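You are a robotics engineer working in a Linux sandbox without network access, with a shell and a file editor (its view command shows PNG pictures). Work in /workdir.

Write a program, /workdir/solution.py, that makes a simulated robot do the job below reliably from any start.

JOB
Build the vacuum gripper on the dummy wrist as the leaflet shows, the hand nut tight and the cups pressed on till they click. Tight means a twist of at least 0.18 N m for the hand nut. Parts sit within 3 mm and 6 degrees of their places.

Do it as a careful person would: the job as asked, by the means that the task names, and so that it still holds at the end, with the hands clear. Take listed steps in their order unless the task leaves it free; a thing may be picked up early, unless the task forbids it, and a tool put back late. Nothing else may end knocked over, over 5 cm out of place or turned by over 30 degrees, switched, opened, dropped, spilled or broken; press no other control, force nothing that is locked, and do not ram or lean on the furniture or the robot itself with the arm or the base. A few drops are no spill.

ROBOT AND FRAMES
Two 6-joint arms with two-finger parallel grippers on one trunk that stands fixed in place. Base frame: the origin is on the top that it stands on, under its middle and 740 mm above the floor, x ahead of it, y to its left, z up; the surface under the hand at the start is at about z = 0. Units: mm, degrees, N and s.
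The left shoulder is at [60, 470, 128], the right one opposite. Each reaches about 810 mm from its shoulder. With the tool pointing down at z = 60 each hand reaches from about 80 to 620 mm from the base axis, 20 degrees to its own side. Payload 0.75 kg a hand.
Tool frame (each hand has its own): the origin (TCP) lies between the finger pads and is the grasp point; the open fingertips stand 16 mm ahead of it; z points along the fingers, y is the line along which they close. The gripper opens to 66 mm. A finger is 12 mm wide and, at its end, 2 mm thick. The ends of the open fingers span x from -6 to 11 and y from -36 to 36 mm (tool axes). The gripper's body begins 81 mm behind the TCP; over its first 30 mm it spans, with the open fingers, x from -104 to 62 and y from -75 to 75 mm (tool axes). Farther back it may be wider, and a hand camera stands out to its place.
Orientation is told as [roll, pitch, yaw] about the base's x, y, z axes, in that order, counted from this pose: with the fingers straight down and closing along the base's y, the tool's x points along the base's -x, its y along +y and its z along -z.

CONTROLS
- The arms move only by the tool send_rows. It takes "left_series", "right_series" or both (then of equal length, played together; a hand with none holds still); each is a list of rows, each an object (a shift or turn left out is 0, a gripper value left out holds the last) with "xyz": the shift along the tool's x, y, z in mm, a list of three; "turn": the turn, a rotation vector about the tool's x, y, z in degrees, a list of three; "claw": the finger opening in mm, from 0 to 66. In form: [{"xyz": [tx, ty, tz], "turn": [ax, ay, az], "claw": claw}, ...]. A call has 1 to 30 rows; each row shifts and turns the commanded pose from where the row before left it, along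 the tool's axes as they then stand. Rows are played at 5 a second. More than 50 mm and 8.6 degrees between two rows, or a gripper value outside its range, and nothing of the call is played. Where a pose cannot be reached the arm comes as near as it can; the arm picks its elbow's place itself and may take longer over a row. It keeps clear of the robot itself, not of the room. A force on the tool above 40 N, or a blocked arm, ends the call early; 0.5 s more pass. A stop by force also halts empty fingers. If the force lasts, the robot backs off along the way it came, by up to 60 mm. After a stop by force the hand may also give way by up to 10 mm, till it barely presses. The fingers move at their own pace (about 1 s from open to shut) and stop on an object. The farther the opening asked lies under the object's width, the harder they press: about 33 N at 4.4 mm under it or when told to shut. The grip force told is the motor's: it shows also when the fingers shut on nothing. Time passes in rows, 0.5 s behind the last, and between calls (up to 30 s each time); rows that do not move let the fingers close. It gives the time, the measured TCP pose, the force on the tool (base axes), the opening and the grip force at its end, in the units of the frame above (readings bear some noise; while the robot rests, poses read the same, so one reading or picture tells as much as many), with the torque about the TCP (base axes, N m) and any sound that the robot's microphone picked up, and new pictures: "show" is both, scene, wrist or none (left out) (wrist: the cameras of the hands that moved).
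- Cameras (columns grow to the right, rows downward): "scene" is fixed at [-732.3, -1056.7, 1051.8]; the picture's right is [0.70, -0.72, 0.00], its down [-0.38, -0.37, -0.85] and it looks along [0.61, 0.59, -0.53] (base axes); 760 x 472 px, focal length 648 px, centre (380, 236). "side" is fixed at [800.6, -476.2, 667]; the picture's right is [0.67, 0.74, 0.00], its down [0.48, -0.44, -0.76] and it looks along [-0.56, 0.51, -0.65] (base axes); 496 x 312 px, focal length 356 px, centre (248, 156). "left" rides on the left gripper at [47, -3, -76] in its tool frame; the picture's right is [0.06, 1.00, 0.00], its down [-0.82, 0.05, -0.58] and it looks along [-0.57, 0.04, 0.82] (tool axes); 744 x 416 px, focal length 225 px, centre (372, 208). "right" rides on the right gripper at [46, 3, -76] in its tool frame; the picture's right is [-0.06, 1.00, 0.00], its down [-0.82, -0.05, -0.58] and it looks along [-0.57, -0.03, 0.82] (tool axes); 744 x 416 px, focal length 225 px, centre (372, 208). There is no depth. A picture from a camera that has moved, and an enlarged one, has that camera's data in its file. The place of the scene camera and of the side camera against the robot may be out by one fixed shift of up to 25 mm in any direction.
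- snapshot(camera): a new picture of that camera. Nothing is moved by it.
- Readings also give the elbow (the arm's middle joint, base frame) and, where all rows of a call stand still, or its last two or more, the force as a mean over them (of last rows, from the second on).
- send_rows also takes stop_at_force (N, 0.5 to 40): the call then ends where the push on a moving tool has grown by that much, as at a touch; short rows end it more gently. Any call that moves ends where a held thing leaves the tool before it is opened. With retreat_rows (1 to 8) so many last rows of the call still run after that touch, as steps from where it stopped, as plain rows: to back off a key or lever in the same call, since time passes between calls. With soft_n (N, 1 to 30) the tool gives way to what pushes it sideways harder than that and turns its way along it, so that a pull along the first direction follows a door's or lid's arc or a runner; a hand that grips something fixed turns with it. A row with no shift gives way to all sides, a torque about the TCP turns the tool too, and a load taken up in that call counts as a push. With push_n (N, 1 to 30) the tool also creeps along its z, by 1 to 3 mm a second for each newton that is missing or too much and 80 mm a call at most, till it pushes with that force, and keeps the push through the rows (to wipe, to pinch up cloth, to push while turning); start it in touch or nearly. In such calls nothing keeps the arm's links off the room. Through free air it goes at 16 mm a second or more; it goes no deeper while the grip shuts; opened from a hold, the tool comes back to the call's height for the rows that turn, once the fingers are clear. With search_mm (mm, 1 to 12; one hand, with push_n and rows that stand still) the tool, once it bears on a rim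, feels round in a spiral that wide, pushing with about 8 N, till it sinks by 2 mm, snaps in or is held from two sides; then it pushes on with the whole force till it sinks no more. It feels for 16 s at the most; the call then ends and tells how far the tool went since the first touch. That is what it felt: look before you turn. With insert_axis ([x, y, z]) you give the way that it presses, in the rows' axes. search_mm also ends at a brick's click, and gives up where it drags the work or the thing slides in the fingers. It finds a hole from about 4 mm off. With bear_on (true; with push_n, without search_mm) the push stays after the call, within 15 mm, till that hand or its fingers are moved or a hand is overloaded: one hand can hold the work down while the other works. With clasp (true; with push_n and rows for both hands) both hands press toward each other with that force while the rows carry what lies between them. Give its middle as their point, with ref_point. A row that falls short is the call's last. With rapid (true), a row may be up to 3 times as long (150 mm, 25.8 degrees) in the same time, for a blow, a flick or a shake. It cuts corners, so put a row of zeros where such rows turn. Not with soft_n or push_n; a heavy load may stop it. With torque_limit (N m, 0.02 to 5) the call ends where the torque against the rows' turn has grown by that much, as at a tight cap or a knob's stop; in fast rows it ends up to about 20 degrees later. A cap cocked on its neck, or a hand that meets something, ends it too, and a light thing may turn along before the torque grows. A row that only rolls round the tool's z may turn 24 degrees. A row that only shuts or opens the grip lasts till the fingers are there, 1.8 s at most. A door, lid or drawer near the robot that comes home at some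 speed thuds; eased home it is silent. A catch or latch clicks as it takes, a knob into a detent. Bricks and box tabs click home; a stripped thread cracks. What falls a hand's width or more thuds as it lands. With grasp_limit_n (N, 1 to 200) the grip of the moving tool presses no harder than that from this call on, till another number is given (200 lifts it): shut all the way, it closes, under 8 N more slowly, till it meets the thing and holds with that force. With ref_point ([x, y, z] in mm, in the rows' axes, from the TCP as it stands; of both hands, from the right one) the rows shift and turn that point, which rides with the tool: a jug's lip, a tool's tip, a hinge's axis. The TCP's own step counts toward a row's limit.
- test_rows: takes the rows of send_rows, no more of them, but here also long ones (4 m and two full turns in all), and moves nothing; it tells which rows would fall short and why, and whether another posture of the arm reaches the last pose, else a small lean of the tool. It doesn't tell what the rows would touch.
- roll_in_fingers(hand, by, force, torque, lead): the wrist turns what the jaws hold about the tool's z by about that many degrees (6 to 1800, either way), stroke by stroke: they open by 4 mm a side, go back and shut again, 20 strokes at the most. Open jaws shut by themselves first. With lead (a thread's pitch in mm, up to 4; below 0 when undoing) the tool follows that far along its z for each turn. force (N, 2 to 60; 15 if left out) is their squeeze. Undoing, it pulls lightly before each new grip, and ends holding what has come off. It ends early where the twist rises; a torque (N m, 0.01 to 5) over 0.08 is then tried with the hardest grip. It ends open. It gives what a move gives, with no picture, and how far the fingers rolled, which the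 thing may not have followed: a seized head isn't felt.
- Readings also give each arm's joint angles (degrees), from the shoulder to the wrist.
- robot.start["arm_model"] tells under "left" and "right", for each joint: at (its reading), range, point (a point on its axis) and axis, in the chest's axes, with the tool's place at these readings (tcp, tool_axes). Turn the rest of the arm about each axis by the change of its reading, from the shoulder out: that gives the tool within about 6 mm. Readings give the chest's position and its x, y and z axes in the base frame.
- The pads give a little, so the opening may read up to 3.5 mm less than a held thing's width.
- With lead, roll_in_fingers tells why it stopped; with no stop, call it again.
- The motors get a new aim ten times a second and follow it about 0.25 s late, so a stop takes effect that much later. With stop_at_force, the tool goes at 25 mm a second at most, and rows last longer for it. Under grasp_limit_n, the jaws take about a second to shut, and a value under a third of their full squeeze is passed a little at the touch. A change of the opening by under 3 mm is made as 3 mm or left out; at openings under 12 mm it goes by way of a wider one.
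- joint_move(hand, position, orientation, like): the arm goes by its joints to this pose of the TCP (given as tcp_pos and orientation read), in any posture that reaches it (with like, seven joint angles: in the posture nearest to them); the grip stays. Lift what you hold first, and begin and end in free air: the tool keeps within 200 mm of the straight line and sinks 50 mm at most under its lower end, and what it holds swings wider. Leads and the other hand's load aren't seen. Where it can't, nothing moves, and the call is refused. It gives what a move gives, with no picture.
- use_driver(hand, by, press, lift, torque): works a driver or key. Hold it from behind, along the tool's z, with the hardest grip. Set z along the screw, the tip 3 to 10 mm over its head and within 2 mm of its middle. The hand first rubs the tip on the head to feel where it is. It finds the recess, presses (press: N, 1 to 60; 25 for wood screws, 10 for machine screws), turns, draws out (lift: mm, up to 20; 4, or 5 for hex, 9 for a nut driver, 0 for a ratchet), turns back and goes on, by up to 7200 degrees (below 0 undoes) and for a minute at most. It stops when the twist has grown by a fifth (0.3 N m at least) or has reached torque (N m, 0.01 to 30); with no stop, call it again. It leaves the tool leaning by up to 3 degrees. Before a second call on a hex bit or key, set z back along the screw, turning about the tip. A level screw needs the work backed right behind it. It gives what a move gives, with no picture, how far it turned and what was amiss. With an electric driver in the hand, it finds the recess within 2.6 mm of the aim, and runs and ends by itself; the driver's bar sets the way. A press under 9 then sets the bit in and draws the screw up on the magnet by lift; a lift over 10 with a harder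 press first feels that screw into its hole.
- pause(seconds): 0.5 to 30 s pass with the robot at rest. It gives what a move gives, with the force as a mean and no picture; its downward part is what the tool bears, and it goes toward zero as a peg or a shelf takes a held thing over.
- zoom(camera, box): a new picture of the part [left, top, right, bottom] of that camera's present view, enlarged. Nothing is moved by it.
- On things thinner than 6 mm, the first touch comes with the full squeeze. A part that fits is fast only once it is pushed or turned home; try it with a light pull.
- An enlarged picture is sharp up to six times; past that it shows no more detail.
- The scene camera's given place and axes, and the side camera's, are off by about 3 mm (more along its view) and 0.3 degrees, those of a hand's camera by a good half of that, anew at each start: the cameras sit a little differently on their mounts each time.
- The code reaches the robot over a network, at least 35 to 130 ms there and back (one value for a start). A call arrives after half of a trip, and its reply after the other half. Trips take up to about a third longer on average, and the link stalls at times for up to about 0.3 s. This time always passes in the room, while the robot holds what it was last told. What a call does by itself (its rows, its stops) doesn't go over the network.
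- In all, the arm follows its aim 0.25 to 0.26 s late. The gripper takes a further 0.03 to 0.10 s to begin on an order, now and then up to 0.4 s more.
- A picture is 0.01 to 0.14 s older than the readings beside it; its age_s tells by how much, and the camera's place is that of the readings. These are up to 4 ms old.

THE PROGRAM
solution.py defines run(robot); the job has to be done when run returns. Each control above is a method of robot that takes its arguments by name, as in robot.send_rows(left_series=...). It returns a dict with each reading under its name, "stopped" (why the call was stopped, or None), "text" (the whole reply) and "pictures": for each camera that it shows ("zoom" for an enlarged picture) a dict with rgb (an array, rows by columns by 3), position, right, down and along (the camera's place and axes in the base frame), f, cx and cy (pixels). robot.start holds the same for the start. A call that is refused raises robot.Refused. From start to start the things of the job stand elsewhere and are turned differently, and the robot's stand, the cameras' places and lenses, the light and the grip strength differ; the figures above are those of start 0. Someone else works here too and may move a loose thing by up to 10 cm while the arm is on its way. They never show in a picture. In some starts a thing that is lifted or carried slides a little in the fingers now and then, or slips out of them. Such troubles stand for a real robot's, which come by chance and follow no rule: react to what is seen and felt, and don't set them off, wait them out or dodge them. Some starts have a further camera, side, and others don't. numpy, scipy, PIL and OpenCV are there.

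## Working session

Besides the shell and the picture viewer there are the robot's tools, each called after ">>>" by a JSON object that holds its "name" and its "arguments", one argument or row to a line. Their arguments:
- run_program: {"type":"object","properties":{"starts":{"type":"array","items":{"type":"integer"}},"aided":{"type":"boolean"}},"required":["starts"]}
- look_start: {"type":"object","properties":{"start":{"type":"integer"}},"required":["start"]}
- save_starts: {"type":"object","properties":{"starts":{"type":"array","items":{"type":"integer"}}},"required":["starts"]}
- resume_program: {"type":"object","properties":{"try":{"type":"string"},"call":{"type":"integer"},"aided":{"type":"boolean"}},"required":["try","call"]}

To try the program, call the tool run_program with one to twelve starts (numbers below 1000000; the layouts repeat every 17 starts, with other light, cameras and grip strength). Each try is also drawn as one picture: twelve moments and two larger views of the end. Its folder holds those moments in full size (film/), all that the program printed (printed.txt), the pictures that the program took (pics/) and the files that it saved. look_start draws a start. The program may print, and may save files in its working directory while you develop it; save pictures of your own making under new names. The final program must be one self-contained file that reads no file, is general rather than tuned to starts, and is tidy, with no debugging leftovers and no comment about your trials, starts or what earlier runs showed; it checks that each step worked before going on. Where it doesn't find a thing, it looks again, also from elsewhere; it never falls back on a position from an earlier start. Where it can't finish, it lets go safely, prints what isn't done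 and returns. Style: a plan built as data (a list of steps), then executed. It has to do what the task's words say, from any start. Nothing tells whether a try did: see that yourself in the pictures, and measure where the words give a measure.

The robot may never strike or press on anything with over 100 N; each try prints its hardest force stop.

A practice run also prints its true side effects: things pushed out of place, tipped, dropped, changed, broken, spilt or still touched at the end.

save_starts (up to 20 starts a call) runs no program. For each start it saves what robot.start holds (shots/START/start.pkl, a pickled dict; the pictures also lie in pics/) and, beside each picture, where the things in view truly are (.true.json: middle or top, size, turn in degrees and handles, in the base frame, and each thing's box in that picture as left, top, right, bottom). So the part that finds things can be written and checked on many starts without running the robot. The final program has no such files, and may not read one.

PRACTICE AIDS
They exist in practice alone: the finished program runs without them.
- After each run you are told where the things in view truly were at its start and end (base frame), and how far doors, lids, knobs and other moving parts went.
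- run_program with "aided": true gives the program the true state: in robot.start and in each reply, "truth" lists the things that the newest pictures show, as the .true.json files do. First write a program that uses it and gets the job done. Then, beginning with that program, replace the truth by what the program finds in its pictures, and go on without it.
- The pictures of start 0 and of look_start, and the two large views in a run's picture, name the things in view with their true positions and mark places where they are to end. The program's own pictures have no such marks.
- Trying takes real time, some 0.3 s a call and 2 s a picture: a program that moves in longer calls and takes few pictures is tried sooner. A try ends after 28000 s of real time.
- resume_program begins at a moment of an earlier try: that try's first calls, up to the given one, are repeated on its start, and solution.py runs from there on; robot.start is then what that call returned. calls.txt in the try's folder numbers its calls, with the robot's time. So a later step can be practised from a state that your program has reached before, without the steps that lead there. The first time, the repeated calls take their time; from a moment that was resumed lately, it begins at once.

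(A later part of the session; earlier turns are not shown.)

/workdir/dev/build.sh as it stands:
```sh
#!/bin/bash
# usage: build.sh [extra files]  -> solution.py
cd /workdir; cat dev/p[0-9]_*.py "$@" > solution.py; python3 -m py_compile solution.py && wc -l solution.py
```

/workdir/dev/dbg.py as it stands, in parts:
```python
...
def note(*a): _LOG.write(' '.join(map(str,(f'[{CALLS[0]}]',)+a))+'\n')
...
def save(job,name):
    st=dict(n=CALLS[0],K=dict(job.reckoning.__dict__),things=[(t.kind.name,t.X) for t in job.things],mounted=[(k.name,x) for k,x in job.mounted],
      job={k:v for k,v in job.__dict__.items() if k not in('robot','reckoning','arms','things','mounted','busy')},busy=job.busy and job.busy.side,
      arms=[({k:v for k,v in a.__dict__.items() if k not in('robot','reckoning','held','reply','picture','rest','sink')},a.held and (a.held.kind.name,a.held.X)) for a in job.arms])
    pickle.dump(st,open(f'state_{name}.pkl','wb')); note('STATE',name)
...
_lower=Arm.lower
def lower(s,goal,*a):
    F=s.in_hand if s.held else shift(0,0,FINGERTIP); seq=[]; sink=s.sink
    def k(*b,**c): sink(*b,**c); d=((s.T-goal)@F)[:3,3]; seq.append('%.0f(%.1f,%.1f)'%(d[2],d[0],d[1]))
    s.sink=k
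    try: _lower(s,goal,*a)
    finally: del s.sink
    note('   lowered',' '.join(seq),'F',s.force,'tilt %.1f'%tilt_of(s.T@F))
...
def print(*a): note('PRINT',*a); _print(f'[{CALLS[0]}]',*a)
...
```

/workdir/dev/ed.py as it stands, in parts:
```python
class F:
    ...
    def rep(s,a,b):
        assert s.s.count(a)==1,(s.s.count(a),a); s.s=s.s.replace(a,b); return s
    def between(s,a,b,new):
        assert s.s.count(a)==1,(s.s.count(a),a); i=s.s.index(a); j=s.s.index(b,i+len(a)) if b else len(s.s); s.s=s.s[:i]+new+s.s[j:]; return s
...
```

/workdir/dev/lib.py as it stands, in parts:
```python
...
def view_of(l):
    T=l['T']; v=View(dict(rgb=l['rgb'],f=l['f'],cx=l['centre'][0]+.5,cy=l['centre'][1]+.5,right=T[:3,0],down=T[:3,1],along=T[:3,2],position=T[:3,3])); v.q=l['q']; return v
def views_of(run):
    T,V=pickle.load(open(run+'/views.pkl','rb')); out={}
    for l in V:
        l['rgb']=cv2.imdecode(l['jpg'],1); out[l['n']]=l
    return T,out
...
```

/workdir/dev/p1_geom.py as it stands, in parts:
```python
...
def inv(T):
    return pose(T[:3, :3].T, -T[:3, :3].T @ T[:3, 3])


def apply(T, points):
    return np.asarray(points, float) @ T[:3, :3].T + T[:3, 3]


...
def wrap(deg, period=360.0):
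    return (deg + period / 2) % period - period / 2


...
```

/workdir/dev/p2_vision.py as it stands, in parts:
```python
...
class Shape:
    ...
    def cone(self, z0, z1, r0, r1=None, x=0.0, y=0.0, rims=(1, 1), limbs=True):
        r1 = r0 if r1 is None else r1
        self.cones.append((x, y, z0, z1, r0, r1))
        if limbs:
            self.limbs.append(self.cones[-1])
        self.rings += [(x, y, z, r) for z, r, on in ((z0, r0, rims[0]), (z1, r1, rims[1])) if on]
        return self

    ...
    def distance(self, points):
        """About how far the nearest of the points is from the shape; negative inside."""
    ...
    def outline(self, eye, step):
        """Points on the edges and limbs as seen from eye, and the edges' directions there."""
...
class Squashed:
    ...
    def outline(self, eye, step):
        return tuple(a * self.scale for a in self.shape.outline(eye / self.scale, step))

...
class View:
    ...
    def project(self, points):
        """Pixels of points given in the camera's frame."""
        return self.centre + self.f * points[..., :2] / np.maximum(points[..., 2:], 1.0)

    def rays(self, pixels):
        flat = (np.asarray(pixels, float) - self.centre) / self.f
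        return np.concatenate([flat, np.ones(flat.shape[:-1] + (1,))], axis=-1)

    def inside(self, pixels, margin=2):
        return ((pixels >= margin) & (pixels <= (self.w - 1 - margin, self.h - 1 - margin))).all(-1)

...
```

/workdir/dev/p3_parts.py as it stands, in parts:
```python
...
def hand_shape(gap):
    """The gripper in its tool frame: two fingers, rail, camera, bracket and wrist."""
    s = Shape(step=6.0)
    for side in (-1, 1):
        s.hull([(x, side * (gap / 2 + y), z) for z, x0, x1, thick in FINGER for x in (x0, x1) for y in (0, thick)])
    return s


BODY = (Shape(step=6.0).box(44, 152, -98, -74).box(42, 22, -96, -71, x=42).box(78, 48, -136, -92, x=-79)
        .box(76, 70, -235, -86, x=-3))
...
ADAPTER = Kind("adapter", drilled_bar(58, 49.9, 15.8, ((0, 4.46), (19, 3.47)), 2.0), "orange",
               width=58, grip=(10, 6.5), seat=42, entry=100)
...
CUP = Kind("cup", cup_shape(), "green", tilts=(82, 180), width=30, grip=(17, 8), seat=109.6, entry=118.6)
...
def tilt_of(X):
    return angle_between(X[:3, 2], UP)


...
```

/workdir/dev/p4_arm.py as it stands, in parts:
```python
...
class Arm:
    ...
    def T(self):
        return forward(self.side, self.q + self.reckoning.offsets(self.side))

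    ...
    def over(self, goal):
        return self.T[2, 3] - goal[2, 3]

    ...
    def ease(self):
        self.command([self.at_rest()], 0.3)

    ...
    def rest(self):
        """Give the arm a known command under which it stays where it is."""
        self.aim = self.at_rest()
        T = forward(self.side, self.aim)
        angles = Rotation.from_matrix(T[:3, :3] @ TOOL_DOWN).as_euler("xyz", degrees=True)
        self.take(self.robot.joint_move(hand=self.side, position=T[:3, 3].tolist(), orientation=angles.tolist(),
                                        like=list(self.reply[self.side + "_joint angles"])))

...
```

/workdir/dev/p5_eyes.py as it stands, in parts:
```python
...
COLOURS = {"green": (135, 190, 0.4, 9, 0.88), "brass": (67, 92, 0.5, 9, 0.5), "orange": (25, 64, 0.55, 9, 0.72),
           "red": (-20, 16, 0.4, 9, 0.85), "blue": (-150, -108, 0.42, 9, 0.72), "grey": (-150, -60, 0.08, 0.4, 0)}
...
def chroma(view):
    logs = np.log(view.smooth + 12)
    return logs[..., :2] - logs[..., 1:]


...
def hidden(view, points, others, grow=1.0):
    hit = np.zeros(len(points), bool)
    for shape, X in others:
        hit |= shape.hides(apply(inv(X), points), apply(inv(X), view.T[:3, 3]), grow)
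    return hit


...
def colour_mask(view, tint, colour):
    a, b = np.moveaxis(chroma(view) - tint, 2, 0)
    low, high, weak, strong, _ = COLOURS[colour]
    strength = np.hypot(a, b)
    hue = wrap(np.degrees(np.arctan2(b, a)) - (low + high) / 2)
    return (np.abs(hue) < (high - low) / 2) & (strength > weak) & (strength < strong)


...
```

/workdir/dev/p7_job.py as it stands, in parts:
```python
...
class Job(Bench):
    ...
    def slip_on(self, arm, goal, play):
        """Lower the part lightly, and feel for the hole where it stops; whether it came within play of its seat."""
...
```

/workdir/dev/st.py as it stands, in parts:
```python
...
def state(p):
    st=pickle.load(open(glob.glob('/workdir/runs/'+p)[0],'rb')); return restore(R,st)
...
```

View /workdir/pics/a.png

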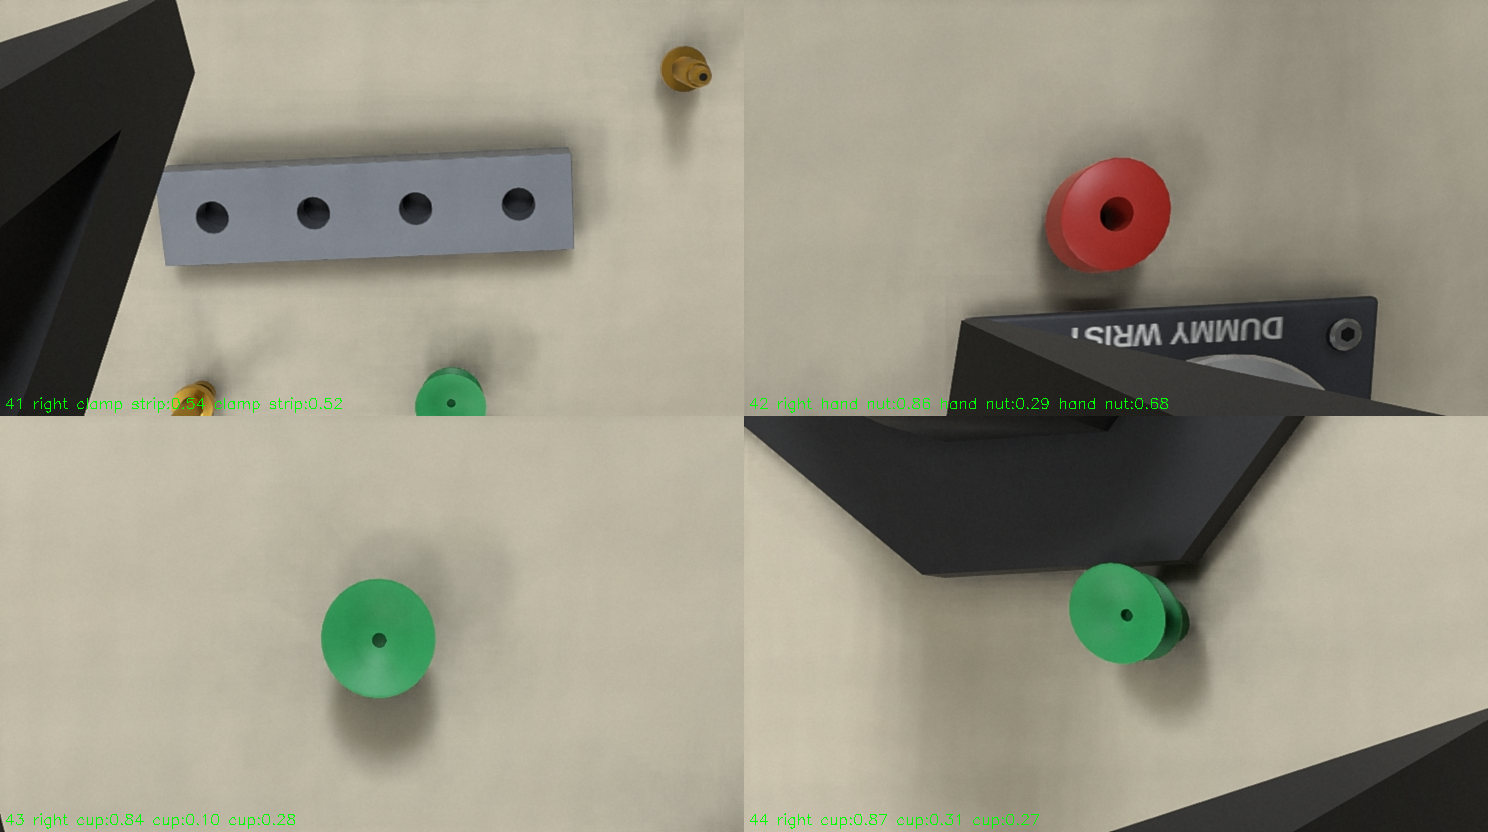

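View /workdir/runs/033_start214/film.png

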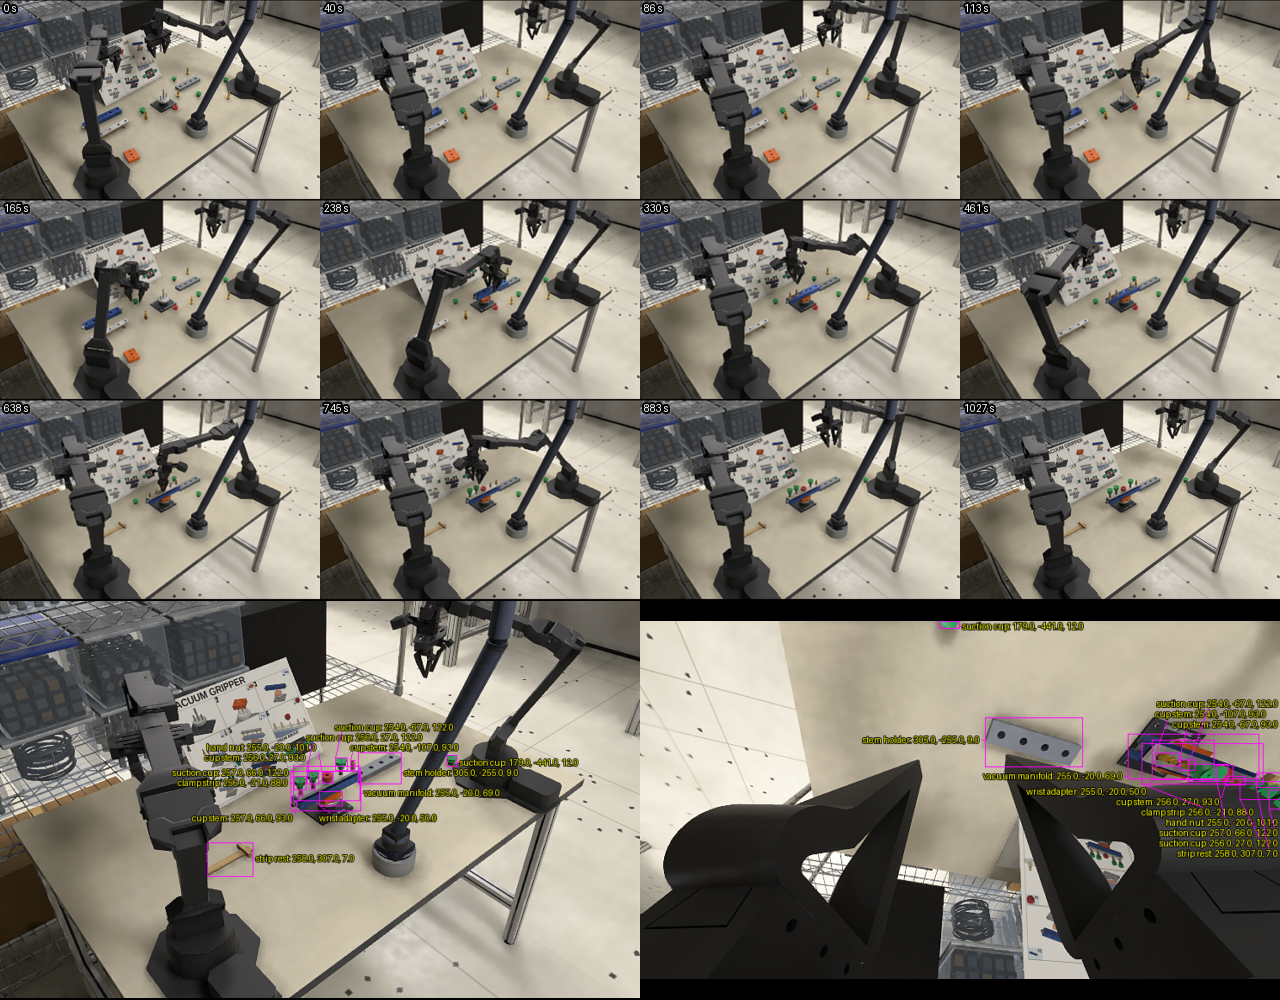

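```bash
cd /workdir; cat dev/lib.py | head -60; cat dev/ed.py; sed -n 36,66p runs/033_start214/log.txt | cut -c1-170
```

```text
import glob,json,pickle,os,sys
for _f in sorted(glob.glob('/workdir/dev/p[0-9]_*.py')): exec(compile(open(_f).read(),_f,'exec'))
np.set_printoptions(precision=2,suppress=True,linewidth=170)
def load(f):
    p=json.load(open(f.replace('.png','.json'))); p['rgb']=cv2.imread(f)[:,:,::-1]; return View(p)
def draw(view,items,scale=1,step=1.0,img=None):
    "items: (shape, T_cam_obj)"
    if img is None: img=cv2.resize(view.rgb[:,:,::-1],None,fx=scale,fy=scale,interpolation=cv2.INTER_CUBIC).copy()
    for sh,T in items:
        P,_=sh.outline(inv(T)[:3,3],step); C=apply(T,P); ok=C[:,2]>5
        for s2,T2 in items: ok&=~s2.hides(apply(inv(T2),C),inv(T2)[:3,3])
        for u,v in (view.project(C[ok])+.5)*scale-.5:
            if abs(u)<1e4 and abs(v)<1e4: cv2.circle(img,(int(u*16),int(v*16)),10,(255,0,255),-1,cv2.LINE_AA,4)
    return img
from dev.mont import mont
def view_of(l):
    T=l['T']; v=View(dict(rgb=l['rgb'],f=l['f'],cx=l['centre'][0]+.5,cy=l['centre'][1]+.5,right=T[:3,0],down=T[:3,1],along=T[:3,2],position=T[:3,3])); v.q=l['q']; return v
def views_of(run):
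    T,V=pickle.load(open(run+'/views.pkl','rb')); out={}
    for l in V:
        l['rgb']=cv2.imdecode(l['jpg'],1); out[l['n']]=l
    return T,out
def overlay(l,fits=None):
    im=np.ascontiguousarray(l['rgb'][:,:,::-1])
    for i,(name,score,X,px) in enumerate(l['fits'] if fits is None else fits):
        for u,v in px: cv2.circle(im,(int(u*16),int(v*16)),9,[(255,0,255),(0,255,255),(255,255,0)][i%3],-1,cv2.LINE_AA,4)
    cv2.putText(im,f"{l['n']} {l['h']} "+' '.join(f'{f[0]}:{f[1]:.2f}' for f in l['fits'][:5]),(4,408),0,.5,(0,255,0),1)
    return im
class F:
    def __init__(s,n): s.p='/workdir/dev/'+n+'.py'; s.s=open(s.p).read()
    def rep(s,a,b):
        assert s.s.count(a)==1,(s.s.count(a),a); s.s=s.s.replace(a,b); return s
    def between(s,a,b,new):
        assert s.s.count(a)==1,(s.s.count(a),a); i=s.s.index(a); j=s.s.index(b,i+len(a)) if b else len(s.s); s.s=s.s[:i]+new+s.s[j:]; return s
    def save(s): open(s.p,'w').write(s.s)
[33]    fit leaflet score 0.85 n 324 (461.2 2.1 4.1 | 3.9 tilt 1.1) moved [73.3 35.   4.1 -1.   0.5 27.9] sd [0.62 0.69 0.92 0.21 0.5  0.3 ]
[33] STATE find_the_parts
[36]    fit adapter score 0.92 n 166 (74.1 320.3 -1.9 | 168.1 tilt 0.9) moved [ -1.7  14.1  -1.9   0.3   1.3 168.1] sd [0.35 1.26 0.96 0.35 0.28 0.29]
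[37]    fit stem score 0.82 n 221 (58.2 -319.0 -2.5 | 0.1 tilt 0.0) moved [ 1.7 -1.4 -2.5 -0.   0.   0.1] sd [0.68 0.51 1.58 0.18 0.2  6.  ]
[37]    fit stem score 0.26 n 251 (67.0 -311.8 11.2 | 36.7 tilt 98.2) moved [ -6.2   9.8  40.1 139.8  -0.7  21.3] sd [1.11 0.85 2.65 1.33 1.24 0.51]
[38]    fit stem score 0.86 n 233 (225.3 122.0 -3.4 | -0.0 tilt 0.2) moved [ 0.5 -1.5 -3.4  0.2 -0.  -0. ] sd [0.11 1.59 1.84 0.34 0.16 6.  ]
[38]    fit stem score 0.42 n 224 (225.0 113.3 10.9 | -91.3 tilt 98.9) moved [ -3.5 -21.2  24.5 -87.2  -0.2 -13.8] sd [0.1  2.17 2.45 0.47 1.5  0.35]
[39]    fit stem score 0.71 n 194 (252.9 -129.1 0.5 | -0.2 tilt 0.6) moved [ 2.1 -1.8  0.5 -0.6  0.2 -0.2] sd [0.15 0.31 1.64 0.25 0.18 5.99]
[39]    fit stem score 0.11 n 269 (245.0 -130.8 10.5 | -173.0 tilt 96.3) moved [-1.9 -6.  17.8  0.3 -2.7 -0.8] sd [0.29 0.64 3.03 1.5  1.05 0.77]
[40]    fit stem score 0.87 n 223 (387.7 -342.6 -2.5 | -0.0 tilt 0.2) moved [ 0.8 -1.3 -2.5 -0.  -0.2 -0. ] sd [0.77 0.66 1.69 0.2  0.22 6.  ]
[40]    fit stem score 0.29 n 251 (378.4 -334.3 13.0 | 138.7 tilt 97.9) moved [-3.3 11.7 10.1 41.1 -1.   6.1] sd [1.11 0.95 2.55 1.31 1.25 0.45]
[41]    fit clamp strip score 0.54 n 256 (294.5 -275.7 16.8 | 89.2 tilt 3.5) moved [-20.6   6.8   2.8   2.5   2.5   3.4] sd [0.24 0.2  1.23 1.28 0.8  0.24]
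[41]    fit clamp strip score 0.52 n 265 (297.0 -274.7 1.9 | 89.2 tilt 3.6) moved [-17.5   7.6   1.9   2.7   2.3   3.5] sd [0.26 0.24 1.31 1.38 0.85 0.26]
[42]    fit hand nut score 0.86 n 153 (186.0 -44.4 0.3 | -0.0 tilt 0.5) moved [ 0.9 -2.8  0.3  0.5 -0.1 -0. ] sd [0.1  0.32 0.76 0.46 0.45 6.  ]
[42]    fit hand nut score 0.29 n 169 (188.4 -53.7 14.2 | -71.9 tilt 90.4) moved [  -0.2  -10.    11.9 -104.8    0.3   -0.4] sd [0.19 0.81 2.06 0.89 1.47 0.71]
[42]    fit hand nut score 0.68 n 181 (186.0 -44.3 23.6 | 180.0 tilt 179.5) moved [-0.9 -2.7 -5.6 -0.3  0.4  0. ] sd [0.25 0.35 0.83 0.53 0.51 6.  ]
[43]    fit cup score 0.84 n 79 (183.8 -218.7 -1.6 | 0.1 tilt 0.4) moved [ 2.7  0.7 -1.6  0.4  0.2  0.1] sd [0.26 0.24 0.7  1.25 1.25 6.  ]
[43]    fit cup score 0.10 n 166 (181.5 -207.9 13.1 | -121.7 tilt 81.2) moved [  0.1  11.4  12.2 114.2   0.5 -17.5] sd [0.36 0.24 3.05 0.79 1.37 0.73]
[43]    fit cup score 0.28 n 204 (181.1 -219.8 26.4 | -180.0 tilt 179.8) moved [ 0.1 -0.4 -2.4  0.2  0.1 -0. ] sd [0.54 0.26 3.92 0.68 0.57 6.  ]
[44]    fit cup score 0.87 n 130 (175.9 -445.8 -1.1 | -0.3 tilt 0.1) moved [-3.8  3.3 -1.1 -0.1 -0.  -0.3] sd [0.22 0.54 0.82 0.3  0.37 6.  ]
[44]    fit cup score 0.31 n 162 (166.5 -465.6 14.9 | 67.2 tilt 83.4) moved [ -3.5 -17.3  -1.  -63.5   1.5   8.4] sd [0.22 1.09 1.62 1.01 1.4  0.73]
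[44]    fit cup score 0.27 n 163 (176.5 -451.4 25.4 | 179.9 tilt 179.2) moved [ 3.2 -2.4 -1.4  0.8  0.2  0.1] sd [0.26 1.52 2.39 1.03 0.85 5.99]
[45]    fit cup score 0.87 n 114 (388.4 -229.6 -1.9 | -0.0 tilt 0.4) moved [-2.2 -0.1 -1.9  0.   0.4 -0. ] sd [0.35 0.24 0.73 0.5  0.4  6.  ]
[45]    fit cup score 0.29 n 171 (410.5 -235.1 12.8 | 166.4 tilt 82.9) moved [   3.2   -5.7   32.2 -164.6    0.2   21.8] sd [0.93 0.21 1.93 1.47 0.92 0.81]
[45]    fit cup score 0.23 n 171 (392.0 -230.2 30.0 | -180.0 tilt 178.0) moved [-1.4 -0.7 -6.   0.3 -2.  -0. ] sd [0.77 0.48 1.69 0.81 0.59 5.96]
[46]    fit stem holder score 0.78 n 292 (303.4 -259.9 -2.5 | 89.5 tilt 0.7) moved [-2.8  1.2 -2.5  0.7  0.2  3.9] sd [0.15 0.12 0.66 0.68 0.33 0.15]
[49]    fit manifold score 0.64 n 207 (368.6 309.4 -14.5 | 87.7 tilt 3.1) moved [  1.5 -14.9 -14.5   0.6   3.    5.1] sd [1.48 5.6  4.24 0.55 0.35 0.17]
[50]    fit clamp strip score 0.89 n 221 (260.6 292.2 20.4 | 90.3 tilt 5.0) moved [15.6  4.4  6.4 -5.   0.7  4. ] sd [0.17 1.85 1.31 0.26 0.72 0.08]
[50]    fit clamp strip score 0.92 n 218 (261.2 302.6 12.8 | 90.5 tilt 0.5) moved [ 7.8  5.2 12.8  0.5  0.1  4. ] sd [0.17 1.79 1.27 0.26 0.68 0.08]
[51]    fit cup score 0.86 n 136 (276.3 99.8 -1.5 | 0.1 tilt 0.2) moved [-2.7 -4.1 -1.5  0.2 -0.1  0.1] sd [0.16 0.58 0.7  0.25 0.29 6.  ]
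[51]    fit cup score 0.37 n 174 (273.9 91.4 6.5 | 74.7 tilt 82.4) moved [  6.  -11.6   6.2 -72.7   0.4  10.1] sd [0.28 1.26 1.53 0.77 1.45 0.47]
```

```bash
cd /workdir; grep -n "PRINT" runs/033*/log.txt | grep -v "is built\|214" | cut -c1-170; grep -n "fit adapter score 0.[0-6]" runs/03[2-3]*/log.txt | cut -c1-130
```

```text
runs/033_start211/log.txt:73:[72] PRINT fit the adapter: the adapter is no longer where it was
runs/033_start212/log.txt:156:[234] PRINT fit the stem at -87 mm: the stem was not gripped
runs/033_start213/log.txt:86:[89] PRINT fit the adapter: the adapter is no longer where it was
runs/033_start215/log.txt:79:[74] PRINT clear the site: the stem was not gripped
runs/033_start215/log.txt:87:[86] PRINT clear the site: the cup is no longer where it was
runs/033_start215/log.txt:109:[114] PRINT fit the adapter: the adapter is no longer where it was
runs/033_start215/log.txt:174:[264] PRINT fit the stem at -87 mm: the stem was not gripped
runs/033_start211/log.txt:71:[69]    fit adapter score 0.00 n 174 (147.7 69.1 4.0 | 159.5 tilt 6.2) moved [12.9 -9.5  5.2 -3.3 -5.
runs/033_start213/log.txt:85:[89]    fit adapter score 0.34 n 185 (103.6 22.8 -0.3 | 18.6 tilt 0.2) moved [-1.5 -1.   0.1 -0.1  0.
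runs/033_start215/log.txt:107:[111]    fit adapter score 0.52 n 185 (129.5 141.9 1.4 | 12.6 tilt 0.5) moved [ 1.3 -1.7  1.5  0.7 -
```

```bash
cd /workdir; cat > dev/z2.py <<'E'
from dev.st import *
ims=[]
for run,n in (('033_start213',89),('033_start215',111)):
    job=state(run+'/state_adapter.pkl'); T,V=views_of('runs/'+run); l=V[n]; v=view_of(l); X=v.T@l['fits'][0][2]
    a,b=np.moveaxis(chroma(v)-job.tint[l['h']],2,0); s=np.hypot(a,b); h=np.degrees(np.arctan2(b,a))
    px=np.stack(np.meshgrid(np.arange(0,v.w,4),np.arange(0,v.h,4)),-1).reshape(-1,2)
    far=apply(v.T,2000*v.rays(px)); hand=(hand_shape(round(l['gap'])),l['tool'])
    free=~hidden(v,far,[hand]); cov=hidden(v,far,[(ADAPTER.shape,X)],0.)
    for name,m in (('in',free&cov),('out',free&~cov)):
        p=px[m]; print(run,name,'str',np.percentile(s[p[:,1],p[:,0]],[5,25,50,75,95]),'hue',np.percentile(h[p[:,1],p[:,0]],[5,25,50,75,95]))
E
dev/py dev/z2.py
```

```text
033_start213 in str [0.35 0.4  0.54 0.75 0.91] hue [ 6.71 10.33 19.86 27.65 44.28]
033_start213 out str [0.   0.01 0.01 0.02 0.1 ] hue [-113.11  -83.07  -29.99   16.21   58.98]
033_start215 in str [0.37 0.45 0.56 0.65 0.79] hue [ 9.5  15.65 22.9  29.09 34.26]
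033_start215 out str [0.   0.01 0.01 0.02 0.07] hue [-99.85 -42.91   9.4   37.82  82.26]
```

```bash
cd /workdir; cat runs/033*/log.txt | grep "lowered\|TAKE" | sed 's/ cost.*//; s/  */ /g' | cut -c1-190 | head -70; cat runs/033*/log.txt | grep "settled" | sed 's/.* F \[//; s/\].*//' | awk '{print $3}' | sort -n | awk '{a[NR]=$1} END{print a[1],a[int(NR*.05)],a[int(NR*.5)],a[int(NR*.95)],a[NR]}'
```

```text
[68] TAKE cup right slant 0 0
[85] lowered 1(0.2,-1.3) -0(-0.4,-1.7) -1(0.8,-0.6) F [ -4.3 -10.3 34.3] tilt 0.2
[89] TAKE adapter right slant 1 0
[117] lowered 57(0.2,0.8) 53(-0.4,0.7) 45(-0.3,0.8) 37(-0.2,1.1) 29(-0.2,0.8) 21(-0.2,0.4) 14(-0.5,0.2) 5(-0.5,0.6) 1(-0.5,0.8) 0(-0.5,0.9) 0(-0.6,0.9) F [-3.5 -4.8 21.3] tilt 0.3
[121] TAKE manifold right slant 0 0
[150] lowered 40(-0.0,1.1) 35(-0.3,0.9) 26(-0.3,1.4) 18(-0.3,0.7) 10(-0.3,1.1) 5(-0.5,0.7) 1(-0.5,0.4) 1(-0.5,0.5) 1(-0.4,0.7) F [-4. -6.2 18.2] tilt 0.3
[154] TAKE stem right slant 0 0
[178] lowered 15(0.3,1.1) 8(0.1,0.5) 5(-0.7,0.3) 3(-0.7,0.2) 1(-0.7,0.3) -0(-0.6,0.1) -3(-0.1,1.2) -3(0.1,1.5) -3(0.4,2.2) F [ 1.6 3.6 13. ] tilt 0.7
[182] TAKE stem right slant 0 0
[205] lowered 8(-0.7,0.3) 5(-0.7,0.2) 1(-0.3,0.0) 0(0.1,0.9) -0(0.4,2.0) F [ 0.7 1.4 15.7] tilt 0.9
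[209] TAKE stem right slant 0 0
[230] lowered 11(0.5,0.3) 7(0.0,0.5) 4(-0.1,0.3) 0(-0.2,0.5) -1(0.1,0.4) -1(0.7,0.9) F [-2.5 -3.7 18.4] tilt 0.8
[234] TAKE stem right slant 0 0
[255] lowered 11(0.5,0.5) 7(0.1,0.4) 4(0.5,0.7) -0(0.3,0.2) -2(0.6,0.5) -3(1.0,0.6) F [-1. -3.4 12.6] tilt 0.0
[259] TAKE clamp strip left slant 28 28
[287] lowered 34(0.2,0.5) 31(0.6,0.3) 29(0.5,-0.2) 22(0.0,0.6) 14(-0.0,0.2) 7(0.0,1.2) 4(0.2,0.7) 1(0.3,0.8) -0(0.3,0.7) -0(0.4,-0.2) -0(0.4,-0.4) F [-1.1 3. 11.1] tilt 0.4
[291] TAKE hand nut left slant 0 0
[307] lowered 0(1.7,0.1) -1(1.6,-0.4) -1(1.7,-1.7) F [ 0. 2.4 18.1] tilt 0.9
[311] TAKE hand nut right slant 0 0
[333] lowered 9(-0.8,0.8) 8(-0.8,0.3) 8(-0.8,0.5) F [-2.9 -4.5 18.3] tilt 0.5
[387] TAKE cup right slant 1 0
[410] lowered 8(0.8,-0.6) 7(-0.2,0.8) 3(-0.7,0.4) 1(-0.6,0.7) 1(-0.4,0.9) 1(-0.3,1.1) F [-0.8 1.1 12.5] tilt 0.7
[416] TAKE cup right slant 0 0
[438] lowered 6(-0.5,-0.1) 3(-0.4,0.7) 0(-0.7,0.7) 0(-0.5,1.0) 0(-0.4,1.2) F [-1.2 0.4 16.1] tilt 0.6
[444] TAKE cup right slant 0 0
[465] lowered 11(-0.8,-0.2) 6(-0.4,0.4) 3(-0.2,0.1) -0(-0.3,0.3) -0(-0.1,0.6) -1(0.3,1.1) F [-2.7 -3.6 18.4] tilt 0.7
[470] TAKE cup right slant 0 0
[491] lowered 9(0.6,-0.0) 6(0.1,0.3) 2(-0.3,0.5) 1(-0.0,0.6) 0(0.1,0.8) -1(-0.3,0.6) F [-2.2 -3.4 18.9] tilt 1.0
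[64] TAKE adapter right slant 0 0
[73] TAKE adapter left slant 10 10
[110] lowered 67(0.9,-0.2) 65(1.2,-2.2) 65(1.9,-3.0) 60(0.5,-1.6) 59(0.4,-1.7) 54(0.6,-1.0) 54(0.7,-1.4) 47(-0.6,-0.3) 38(0.7,-1.1) 31(0.7,-1.0) 22(0.4,-1.4) 15(0.4,-1.3) 8(0.6,-1.2) 2(0.3,-
[114] TAKE manifold left slant 20 20
[141] lowered 39(-0.1,-0.1) 34(-0.6,-0.4) 27(-0.6,-0.2) 21(-0.8,-0.1) 14(-0.8,-0.3) 7(0.4,-0.3) 4(0.3,-0.3) 2(-0.3,-0.3) 1(-0.3,-0.5) 1(-0.1,-1.1) F [ 0.3 1.7 11.6] tilt 0.7
[145] TAKE stem right slant 0 0
[167] lowered 7(-0.1,0.1) 4(0.0,0.5) 1(0.4,0.7) -1(0.3,1.1) -3(0.8,1.3) -4(1.1,1.8) F [ 0.5 1. 13.7] tilt 0.3
[171] TAKE stem right slant 0 0
[192] lowered 11(-0.3,-0.1) 6(-0.1,0.5) 2(-0.4,-0.1) -0(-0.2,0.1) -1(-0.3,0.7) -2(0.3,1.8) F [-0.2 1.2 13.3] tilt 0.6
[196] TAKE stem right slant 0 0
[220] lowered 10(0.1,1.2) 7(0.3,1.3) 4(0.0,1.4) 1(0.2,1.4) 0(0.3,1.5) -1(0.6,1.5) F [-1.1 -1.9 16.2] tilt 0.6
[224] TAKE stem right slant 36 36
[241] lowered 2(-0.9,0.5) 1(-0.9,0.1) -2(-0.9,0.3) -2(-0.9,0.2) -2(-0.9,-0.1) F [-1.8 1.6 33.6] tilt 0.3
[245] TAKE stem right slant 0 0
[267] lowered 11(-0.1,0.3) 7(0.1,0.8) 2(0.2,0.6) -1(-0.1,0.3) -3(0.8,0.3) -3(1.3,0.3) -5(2.2,0.8) F [-0.6 -4. 16.7] tilt 0.7
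[271] TAKE clamp strip left slant 28 28
[299] lowered 33(-0.0,-0.4) 30(0.1,-0.1) 24(0.2,0.1) 16(0.1,-0.2) 7(0.1,-0.0) 4(0.5,-0.3) 0(0.5,-0.0) 0(0.6,-0.6) -0(0.6,-0.7) F [-0.7 7. 13.4] tilt 0.7
[303] TAKE hand nut left slant 1 0
[320] lowered 1(0.7,-0.9) -1(0.8,-0.7) -1(0.9,-1.2) -1(1.7,-3.3) F [ 0.3 3.2 18.6] tilt 0.9
[324] TAKE hand nut right slant 0 0
[344] lowered 8(-0.2,-0.0) 8(-0.3,-0.1) 8(-0.2,0.1) F [-1.9 -4.4 17.5] tilt 0.2
[400] TAKE cup right slant 0 0
[426] lowered 11(0.0,-0.7) 8(0.1,-1.0) 6(-1.3,-0.6) 4(-0.9,-0.8) 2(-0.9,-0.8) 2(-0.9,-0.7) 2(-0.7,-0.2) F [-2.8 -5.4 3.8] tilt 0.4
[432] TAKE cup right slant 0 0
[453] lowered 9(0.1,-0.2) 5(-0.4,0.3) 2(-0.2,0.2) 0(-0.1,0.5) 0(-0.1,0.8) 0(0.0,0.8) F [-0.3 -0.8 14.9] tilt 0.2
[459] TAKE cup right slant 1 0
[479] lowered 9(0.0,0.5) 7(-0.3,0.5) 3(-0.7,-0.2) 1(-0.6,-0.0) 1(-0.3,0.6) F [-2. -1.8 18.1] tilt 0.7
[485] TAKE cup right slant 0 0
[506] lowered 8(0.2,0.6) 6(-0.4,0.9) 1(-0.9,0.7) -0(-0.5,1.3) -0(-0.5,1.4) -1(-0.5,1.3) F [-4.5 -3.8 16. ] tilt 0.8
[68] TAKE cup right slant 0 0
[84] lowered 0(1.1,0.3) -0(1.1,0.4) -0(1.3,0.6) F [-2.2 -5.9 22. ] tilt 0.2
[88] TAKE adapter left slant 0 0
[116] lowered 53(-0.0,-0.6) 51(0.1,-0.9) 46(0.1,-0.9) 34(-0.3,0.5) 26(-0.1,-0.3) 16(-0.8,0.2) 9(-1.0,0.4) 6(-0.7,-0.0) 2(-1.1,0.1) -0(-0.5,0.2) -0(-0.3,-0.4) -1(-0.3,-0.5) F [-1.5 1.9 13.2] 
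[120] TAKE manifold left slant 0 0
[144] lowered 38(-0.9,-1.0) 34(-1.1,-0.7) 23(-1.2,-0.9) 12(-0.5,0.1) 2(-1.0,-0.4) 1(-0.6,-1.0) 1(-0.6,-1.1) F [-1.7 1.8 15.4] tilt 0.7
[148] TAKE stem left slant 0 0
[168] lowered 10(-1.0,0.2) 6(0.1,-0.0) 1(-0.0,-0.0) -3(-0.3,0.6) -3(0.7,0.4) F [-1.5 1.4 6.3] tilt 0.5
[172] TAKE stem right slant 0 0
[196] lowered 12(-0.6,-0.3) 12(0.1,-0.5) 6(-0.1,0.4) 3(0.1,-0.1) -1(-0.0,-0.1) -1(0.1,0.3) -1(0.0,0.6) F [3.7 8.9 4.3] tilt 0.6
[200] TAKE stem right slant 1 0
[221] lowered 10(0.2,0.4) 6(0.2,0.2) 3(-0.0,0.4) -0(-0.2,0.4) -0(0.0,0.9) -1(0.5,1.4) F [-1.5 -1.9 14.2] tilt 0.8
[225] TAKE stem left slant 20 20
-4.8 -1.2 1.6 2.8 11.9
```

```bash
cd /workdir; cat > dev/e50.py <<'E'
import sys; sys.path.insert(0,'/workdir/dev')
from ed import F
f=F('p3_parts')
f.rep("width=10, grip=(31, 11)","width=10, grip=(32, 8.5)")
f.rep("cone(0, 12, 112).cone(12, 75, 72)","cone(0, 9, 107).cone(9, 75, 72)")
f.save()
f=F('p4_arm')
f.rep('''    def lower(self, goal, careful=0.0):
        """Step down to a pose till something bears the load; the steps are short above the height careful."""
        short = 0
        while short < 2 and self.over(goal) > -3:
''','''    def lower(self, goal, careful=0.0, force=18.0):
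        """Step down to a pose till something bears the load; the steps are short above the height careful."""
        short = 0
        while short < (2 if self.force[2] < force else 1) and self.over(goal) > -3:
''')
f.save()
f=F('p5_eyes')
f.between("def colour_mask","def blobs",'''def colour_mask(view, tint, colour, gloss=0.0):
    """The pixels of that colour; with gloss, also those that a highlight has made paler."""
    a, b = np.moveaxis(chroma(view) - tint, 2, 0)
    low, high, weak, strong, _ = COLOURS[colour]
    strength = np.hypot(a, b)
    hue = wrap(np.degrees(np.arctan2(b, a)) - (low + high) / 2)
    return (np.abs(hue) < (high - low) / 2 + 18 * gloss) & (strength > weak * (1 - 0.4 * gloss)) & (strength < strong)


def colour_match(view, masks, shape, X, hand):
    """How well a fitted shape and the coloured patch at its place cover each other, from 0 to 1."""
    rim = view.project(apply(inv(view.T) @ X, shape.outline(apply(inv(X), view.T[:3, 3]), 4.0)[0]))
    margin = 0.12 * np.ptp(rim, axis=0)
    ticks = np.linspace(rim.min(0) - margin, rim.max(0) + margin, 50)
    pixels = np.stack(np.meshgrid(*ticks.T), -1).reshape(-1, 2)
    pixels = pixels[view.inside(pixels, 0)].astype(int)
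    far = apply(view.T, 2000 * view.rays(pixels))
    free = ~hidden(view, far, [hand])
    covered = hidden(view, far[free], [(shape, X)], 0.0)
    plain, glossy = (mask[pixels[free, 1], pixels[free, 0]] for mask in masks)
    return (covered & glossy).sum() / max((covered | plain).sum(), 1)


''')
f.save()
f=F('p6_job')
f.rep('''        mask = colour_mask(view, self.tint[arm.side], kind.colour)
''','''        masks = [colour_mask(view, self.tint[arm.side], kind.colour, gloss) for gloss in (0, 1)]
''').rep("colour_match(view, mask, shape","colour_match(view, masks, shape")
f.rep('''    return min(hand_shape(round(gap)).distance(near), BODY.distance(near) - 5, z.min() - 5, feet - 118)
''','''    return min(hand_shape(round(gap)).distance(near), BODY.distance(near) - 5, z.min() - 5,
               np.interp(feet, (98, 118, 218), (0, 2, 102)))
''')
f.rep('''            fit.score -= 0.04 * max(abs(fit.X[2, 3] - rest[2, 3]) - 4, 0)
''','''            fit.score -= 0.03 * max(unrest(fit.X, kind.nearest_rest(fit.X)) - 5, 0)
''')
f.rep('''        level = min(kind.rests, key=lambda rest: abs(rest[2, 3] - fit.X[2, 3]) + tilt_of(rest))[2, 3]
''','''        level = kind.nearest_rest(fit.X)[2, 3]
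''')
f.save()
f=F('p3_parts')
f.rep('''    def grip(self, lean, depth):''','''    def nearest_rest(self, X):
        return min(self.rests, key=lambda rest: unrest(X, rest))

    def grip(self, lean, depth):''')
f.rep('''def lies(X):''','''def unrest(X, rest):
    """How far a pose is from a way of resting, in height and tilt."""
    return abs(X[2, 3] - rest[2, 3]) + abs(tilt_of(X) - tilt_of(rest))


def lies(X):''')
f.save()
f=F('p7_job')
f.rep('''        arm.lower(goal)
        arm.ease()
        thing.X''','''        arm.lower(goal, force=7)
        arm.ease()
        thing.X''')
f.save()
f=F('dbg')
f.rep("def lower(s,goal,*a):","def lower(s,goal,*a,**kk):").rep("try: _lower(s,goal,*a)","try: _lower(s,goal,*a,**kk)")
f.save()
E
python3 dev/e50.py; dev/build.sh dev/dbg.py; dev/py dev/dry.py 10 11 3 & dev/py dev/dry.py 0 1 2 ; wait
```

```text
1889 solution.py
10 [255. -20.] 13s 4 steR 0/0 c0.0 r26 e105 ->(160,-120) | cupL 0/0 c0.0 r16 e79 ->(360,80) | adaL 28/28 c16.1 r15 e76 | manL 0/0 c6.2 r44 e61 | steL 0/0 c0.4 r13 e85 | steR 0/0 c0.2 r28 e53 | steR 0/0 c0.3 r49 e85 | steR 28/28 c1.7 r23 e97 ->(140,-140) | steR 0/0 c0.2 r28 e95 | strL 0/0 c5.5 r12 e58 | nutR 0/0 c6.7 r6 e71 | cupL 0/0 c0.1 r16 e79 | cupR 0/0 c1.0 r28 e48 | cupR 0/0 c0.1 r16 e82 | cupR 36/36 c9.1 r3 e128 ->(200,-320) | cupR 0/0 c0.2 r28 e92
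0 [305.  30.] 32s 6 steL 0/0 c0.0 r21 e97 ->(220,140) | adaL 0/0 c6.9 r28 e72 | manL 0/0 c6.0 r28 e70 | steL 0/0 c0.3 r22 e90 | steR 0/0 c0.0 r30 e100 ->(180,-80) | steL 0/0 c0.7 r28 e47 | steR 0/0 c0.2 r67 e62 | steL 20/20 c1.1 r31 e63 ->(180,20) | steR 0/0 c0.2 r28 e73 | strL 0/0 c5.7 r12 e67 | nutL 20/20 c1.0 r16 e131 ->(220,320) | nutL 0/0 c2.3 r40 e66 | cupL 0/0 c0.0 r22 e58 | cupR 0/0 c0.0 r69 e103 ->(180,-80) | cupL 0/0 c0.4 r25 e49 | cupR 0/0 c0.0 r23 e58 | cupR 28/28 c3.4 r12 e65 ->(180,20) | cupR 0/0 c0.2 r17 e71
1 [305. -20.] 4s 1 nutR 0/0 c0.1 r20 e96 ->(180,-100) | adaR 0/0 c7.1 r34 e48 | manL 0/0 c7.3 r54 e51 | steL 0/0 c0.2 r29 e78 | steR 0/0 c2.3 r22 e42 | steR 0/0 c0.2 r27 e78 | steR 0/0 c0.2 r44 e88 | strL 10/10 c6.8 r12 e63 | nutR 0/0 c2.3 r19 e63 | cupL 0/0 c0.3 r28 e48 | cupR 0/0 c3.9 r15 e38 | cupR 0/0 c0.5 r12 e74 | cupR 0/0 c1.2 r10 e65
2 [ 255. -120.] 2s 2 steR 0/0 c0.1 r31 e73 ->(380,-80) | cupR 0/0 c0.2 r24 e131 ->(140,-200) | adaR 0/0 c7.5 r11 e59 | manL 20/20 c10.5 r59 e51 | steR 0/0 c0.3 r28 e73 | steR 0/0 c0.3 r28 e87 | steR 0/0 c0.2 r16 e107 | steR 0/0 c0.3 r16 e98 | strL 28/28 c8.6 r12 e63 | nutR 0/0 c2.2 r16 e97 | cupR 0/0 c0.1 r14 e72 | cupR 0/0 c0.2 r14 e83 | cupR 0/0 c2.0 r8 e104 | cupR 0/0 c4.5 r6 e111
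11 [255. -70.] 29s 3 cupR 0/0 c0.1 r16 e99 ->(400,-220) | adaL 10/10 c9.4 r37 e57 | manL 10/10 c8.9 r40 e57 | steR 0/0 c0.2 r26 e58 | steR 0/0 c0.3 r16 e72 | steR 0/0 c0.2 r33 e97 | steL 20/20 c2.5 r12 e96 ->(160,60) | steR 0/0 c0.2 r16 e59 | strL 10/10 c7.2 r12 e52 | nutR 0/0 c2.8 r12 e72 | cupR 0/0 c0.1 r22 e53 | cupR 0/0 c0.2 r22 e69 | cupR 0/0 c0.5 r11 e94 | cupR 36/36 c4.4 r8 e129 ->(200,-340) | cupR 0/0 c0.2 r14 e102
3 [305. -70.] 36s 2 adaL 20/20 c10.4 r14 e63 | manL 20/20 c9.2 r53 e61 | steR 0/0 c1.3 r48 e47 | steR 0/0 c0.2 r20 e64 | steR 0/0 c0.3 r32 e90 | steR 0/0 c7.3 r3 e99 | strL 20/20 c8.4 r12 e59 | nutL 20/20 c1.6 r11 e103 ->(180,0) | nutR 0/0 c2.2 r18 e78 | cupR 0/0 c2.2 r76 e41 | cupR 0/0 c0.2 r38 e60 | cupR 0/0 c0.1 r13 e87 | cupR 20/20 c2.3 r17 e90 ->(180,-100) | cupR 0/0 c0.3 r19 e95
```

```bash
cd /workdir; cat > dev/t_press.py <<'E'
_click_on=Job.click_on; SKIPPED=[]
def click_on(s,arm,goal):
    if sum(k is CUP for k,_ in s.mounted)==3 and not SKIPPED:
        on=s.slip_on(arm,goal,3.5)
        if on: SKIPPED.append(1); note('SKIP bear',arm.heard)
        return on
    return _click_on(s,arm,goal)
Job.click_on=click_on
E
dev/build.sh dev/dbg.py dev/t_press.py
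```

```text
1897 solution.py
```

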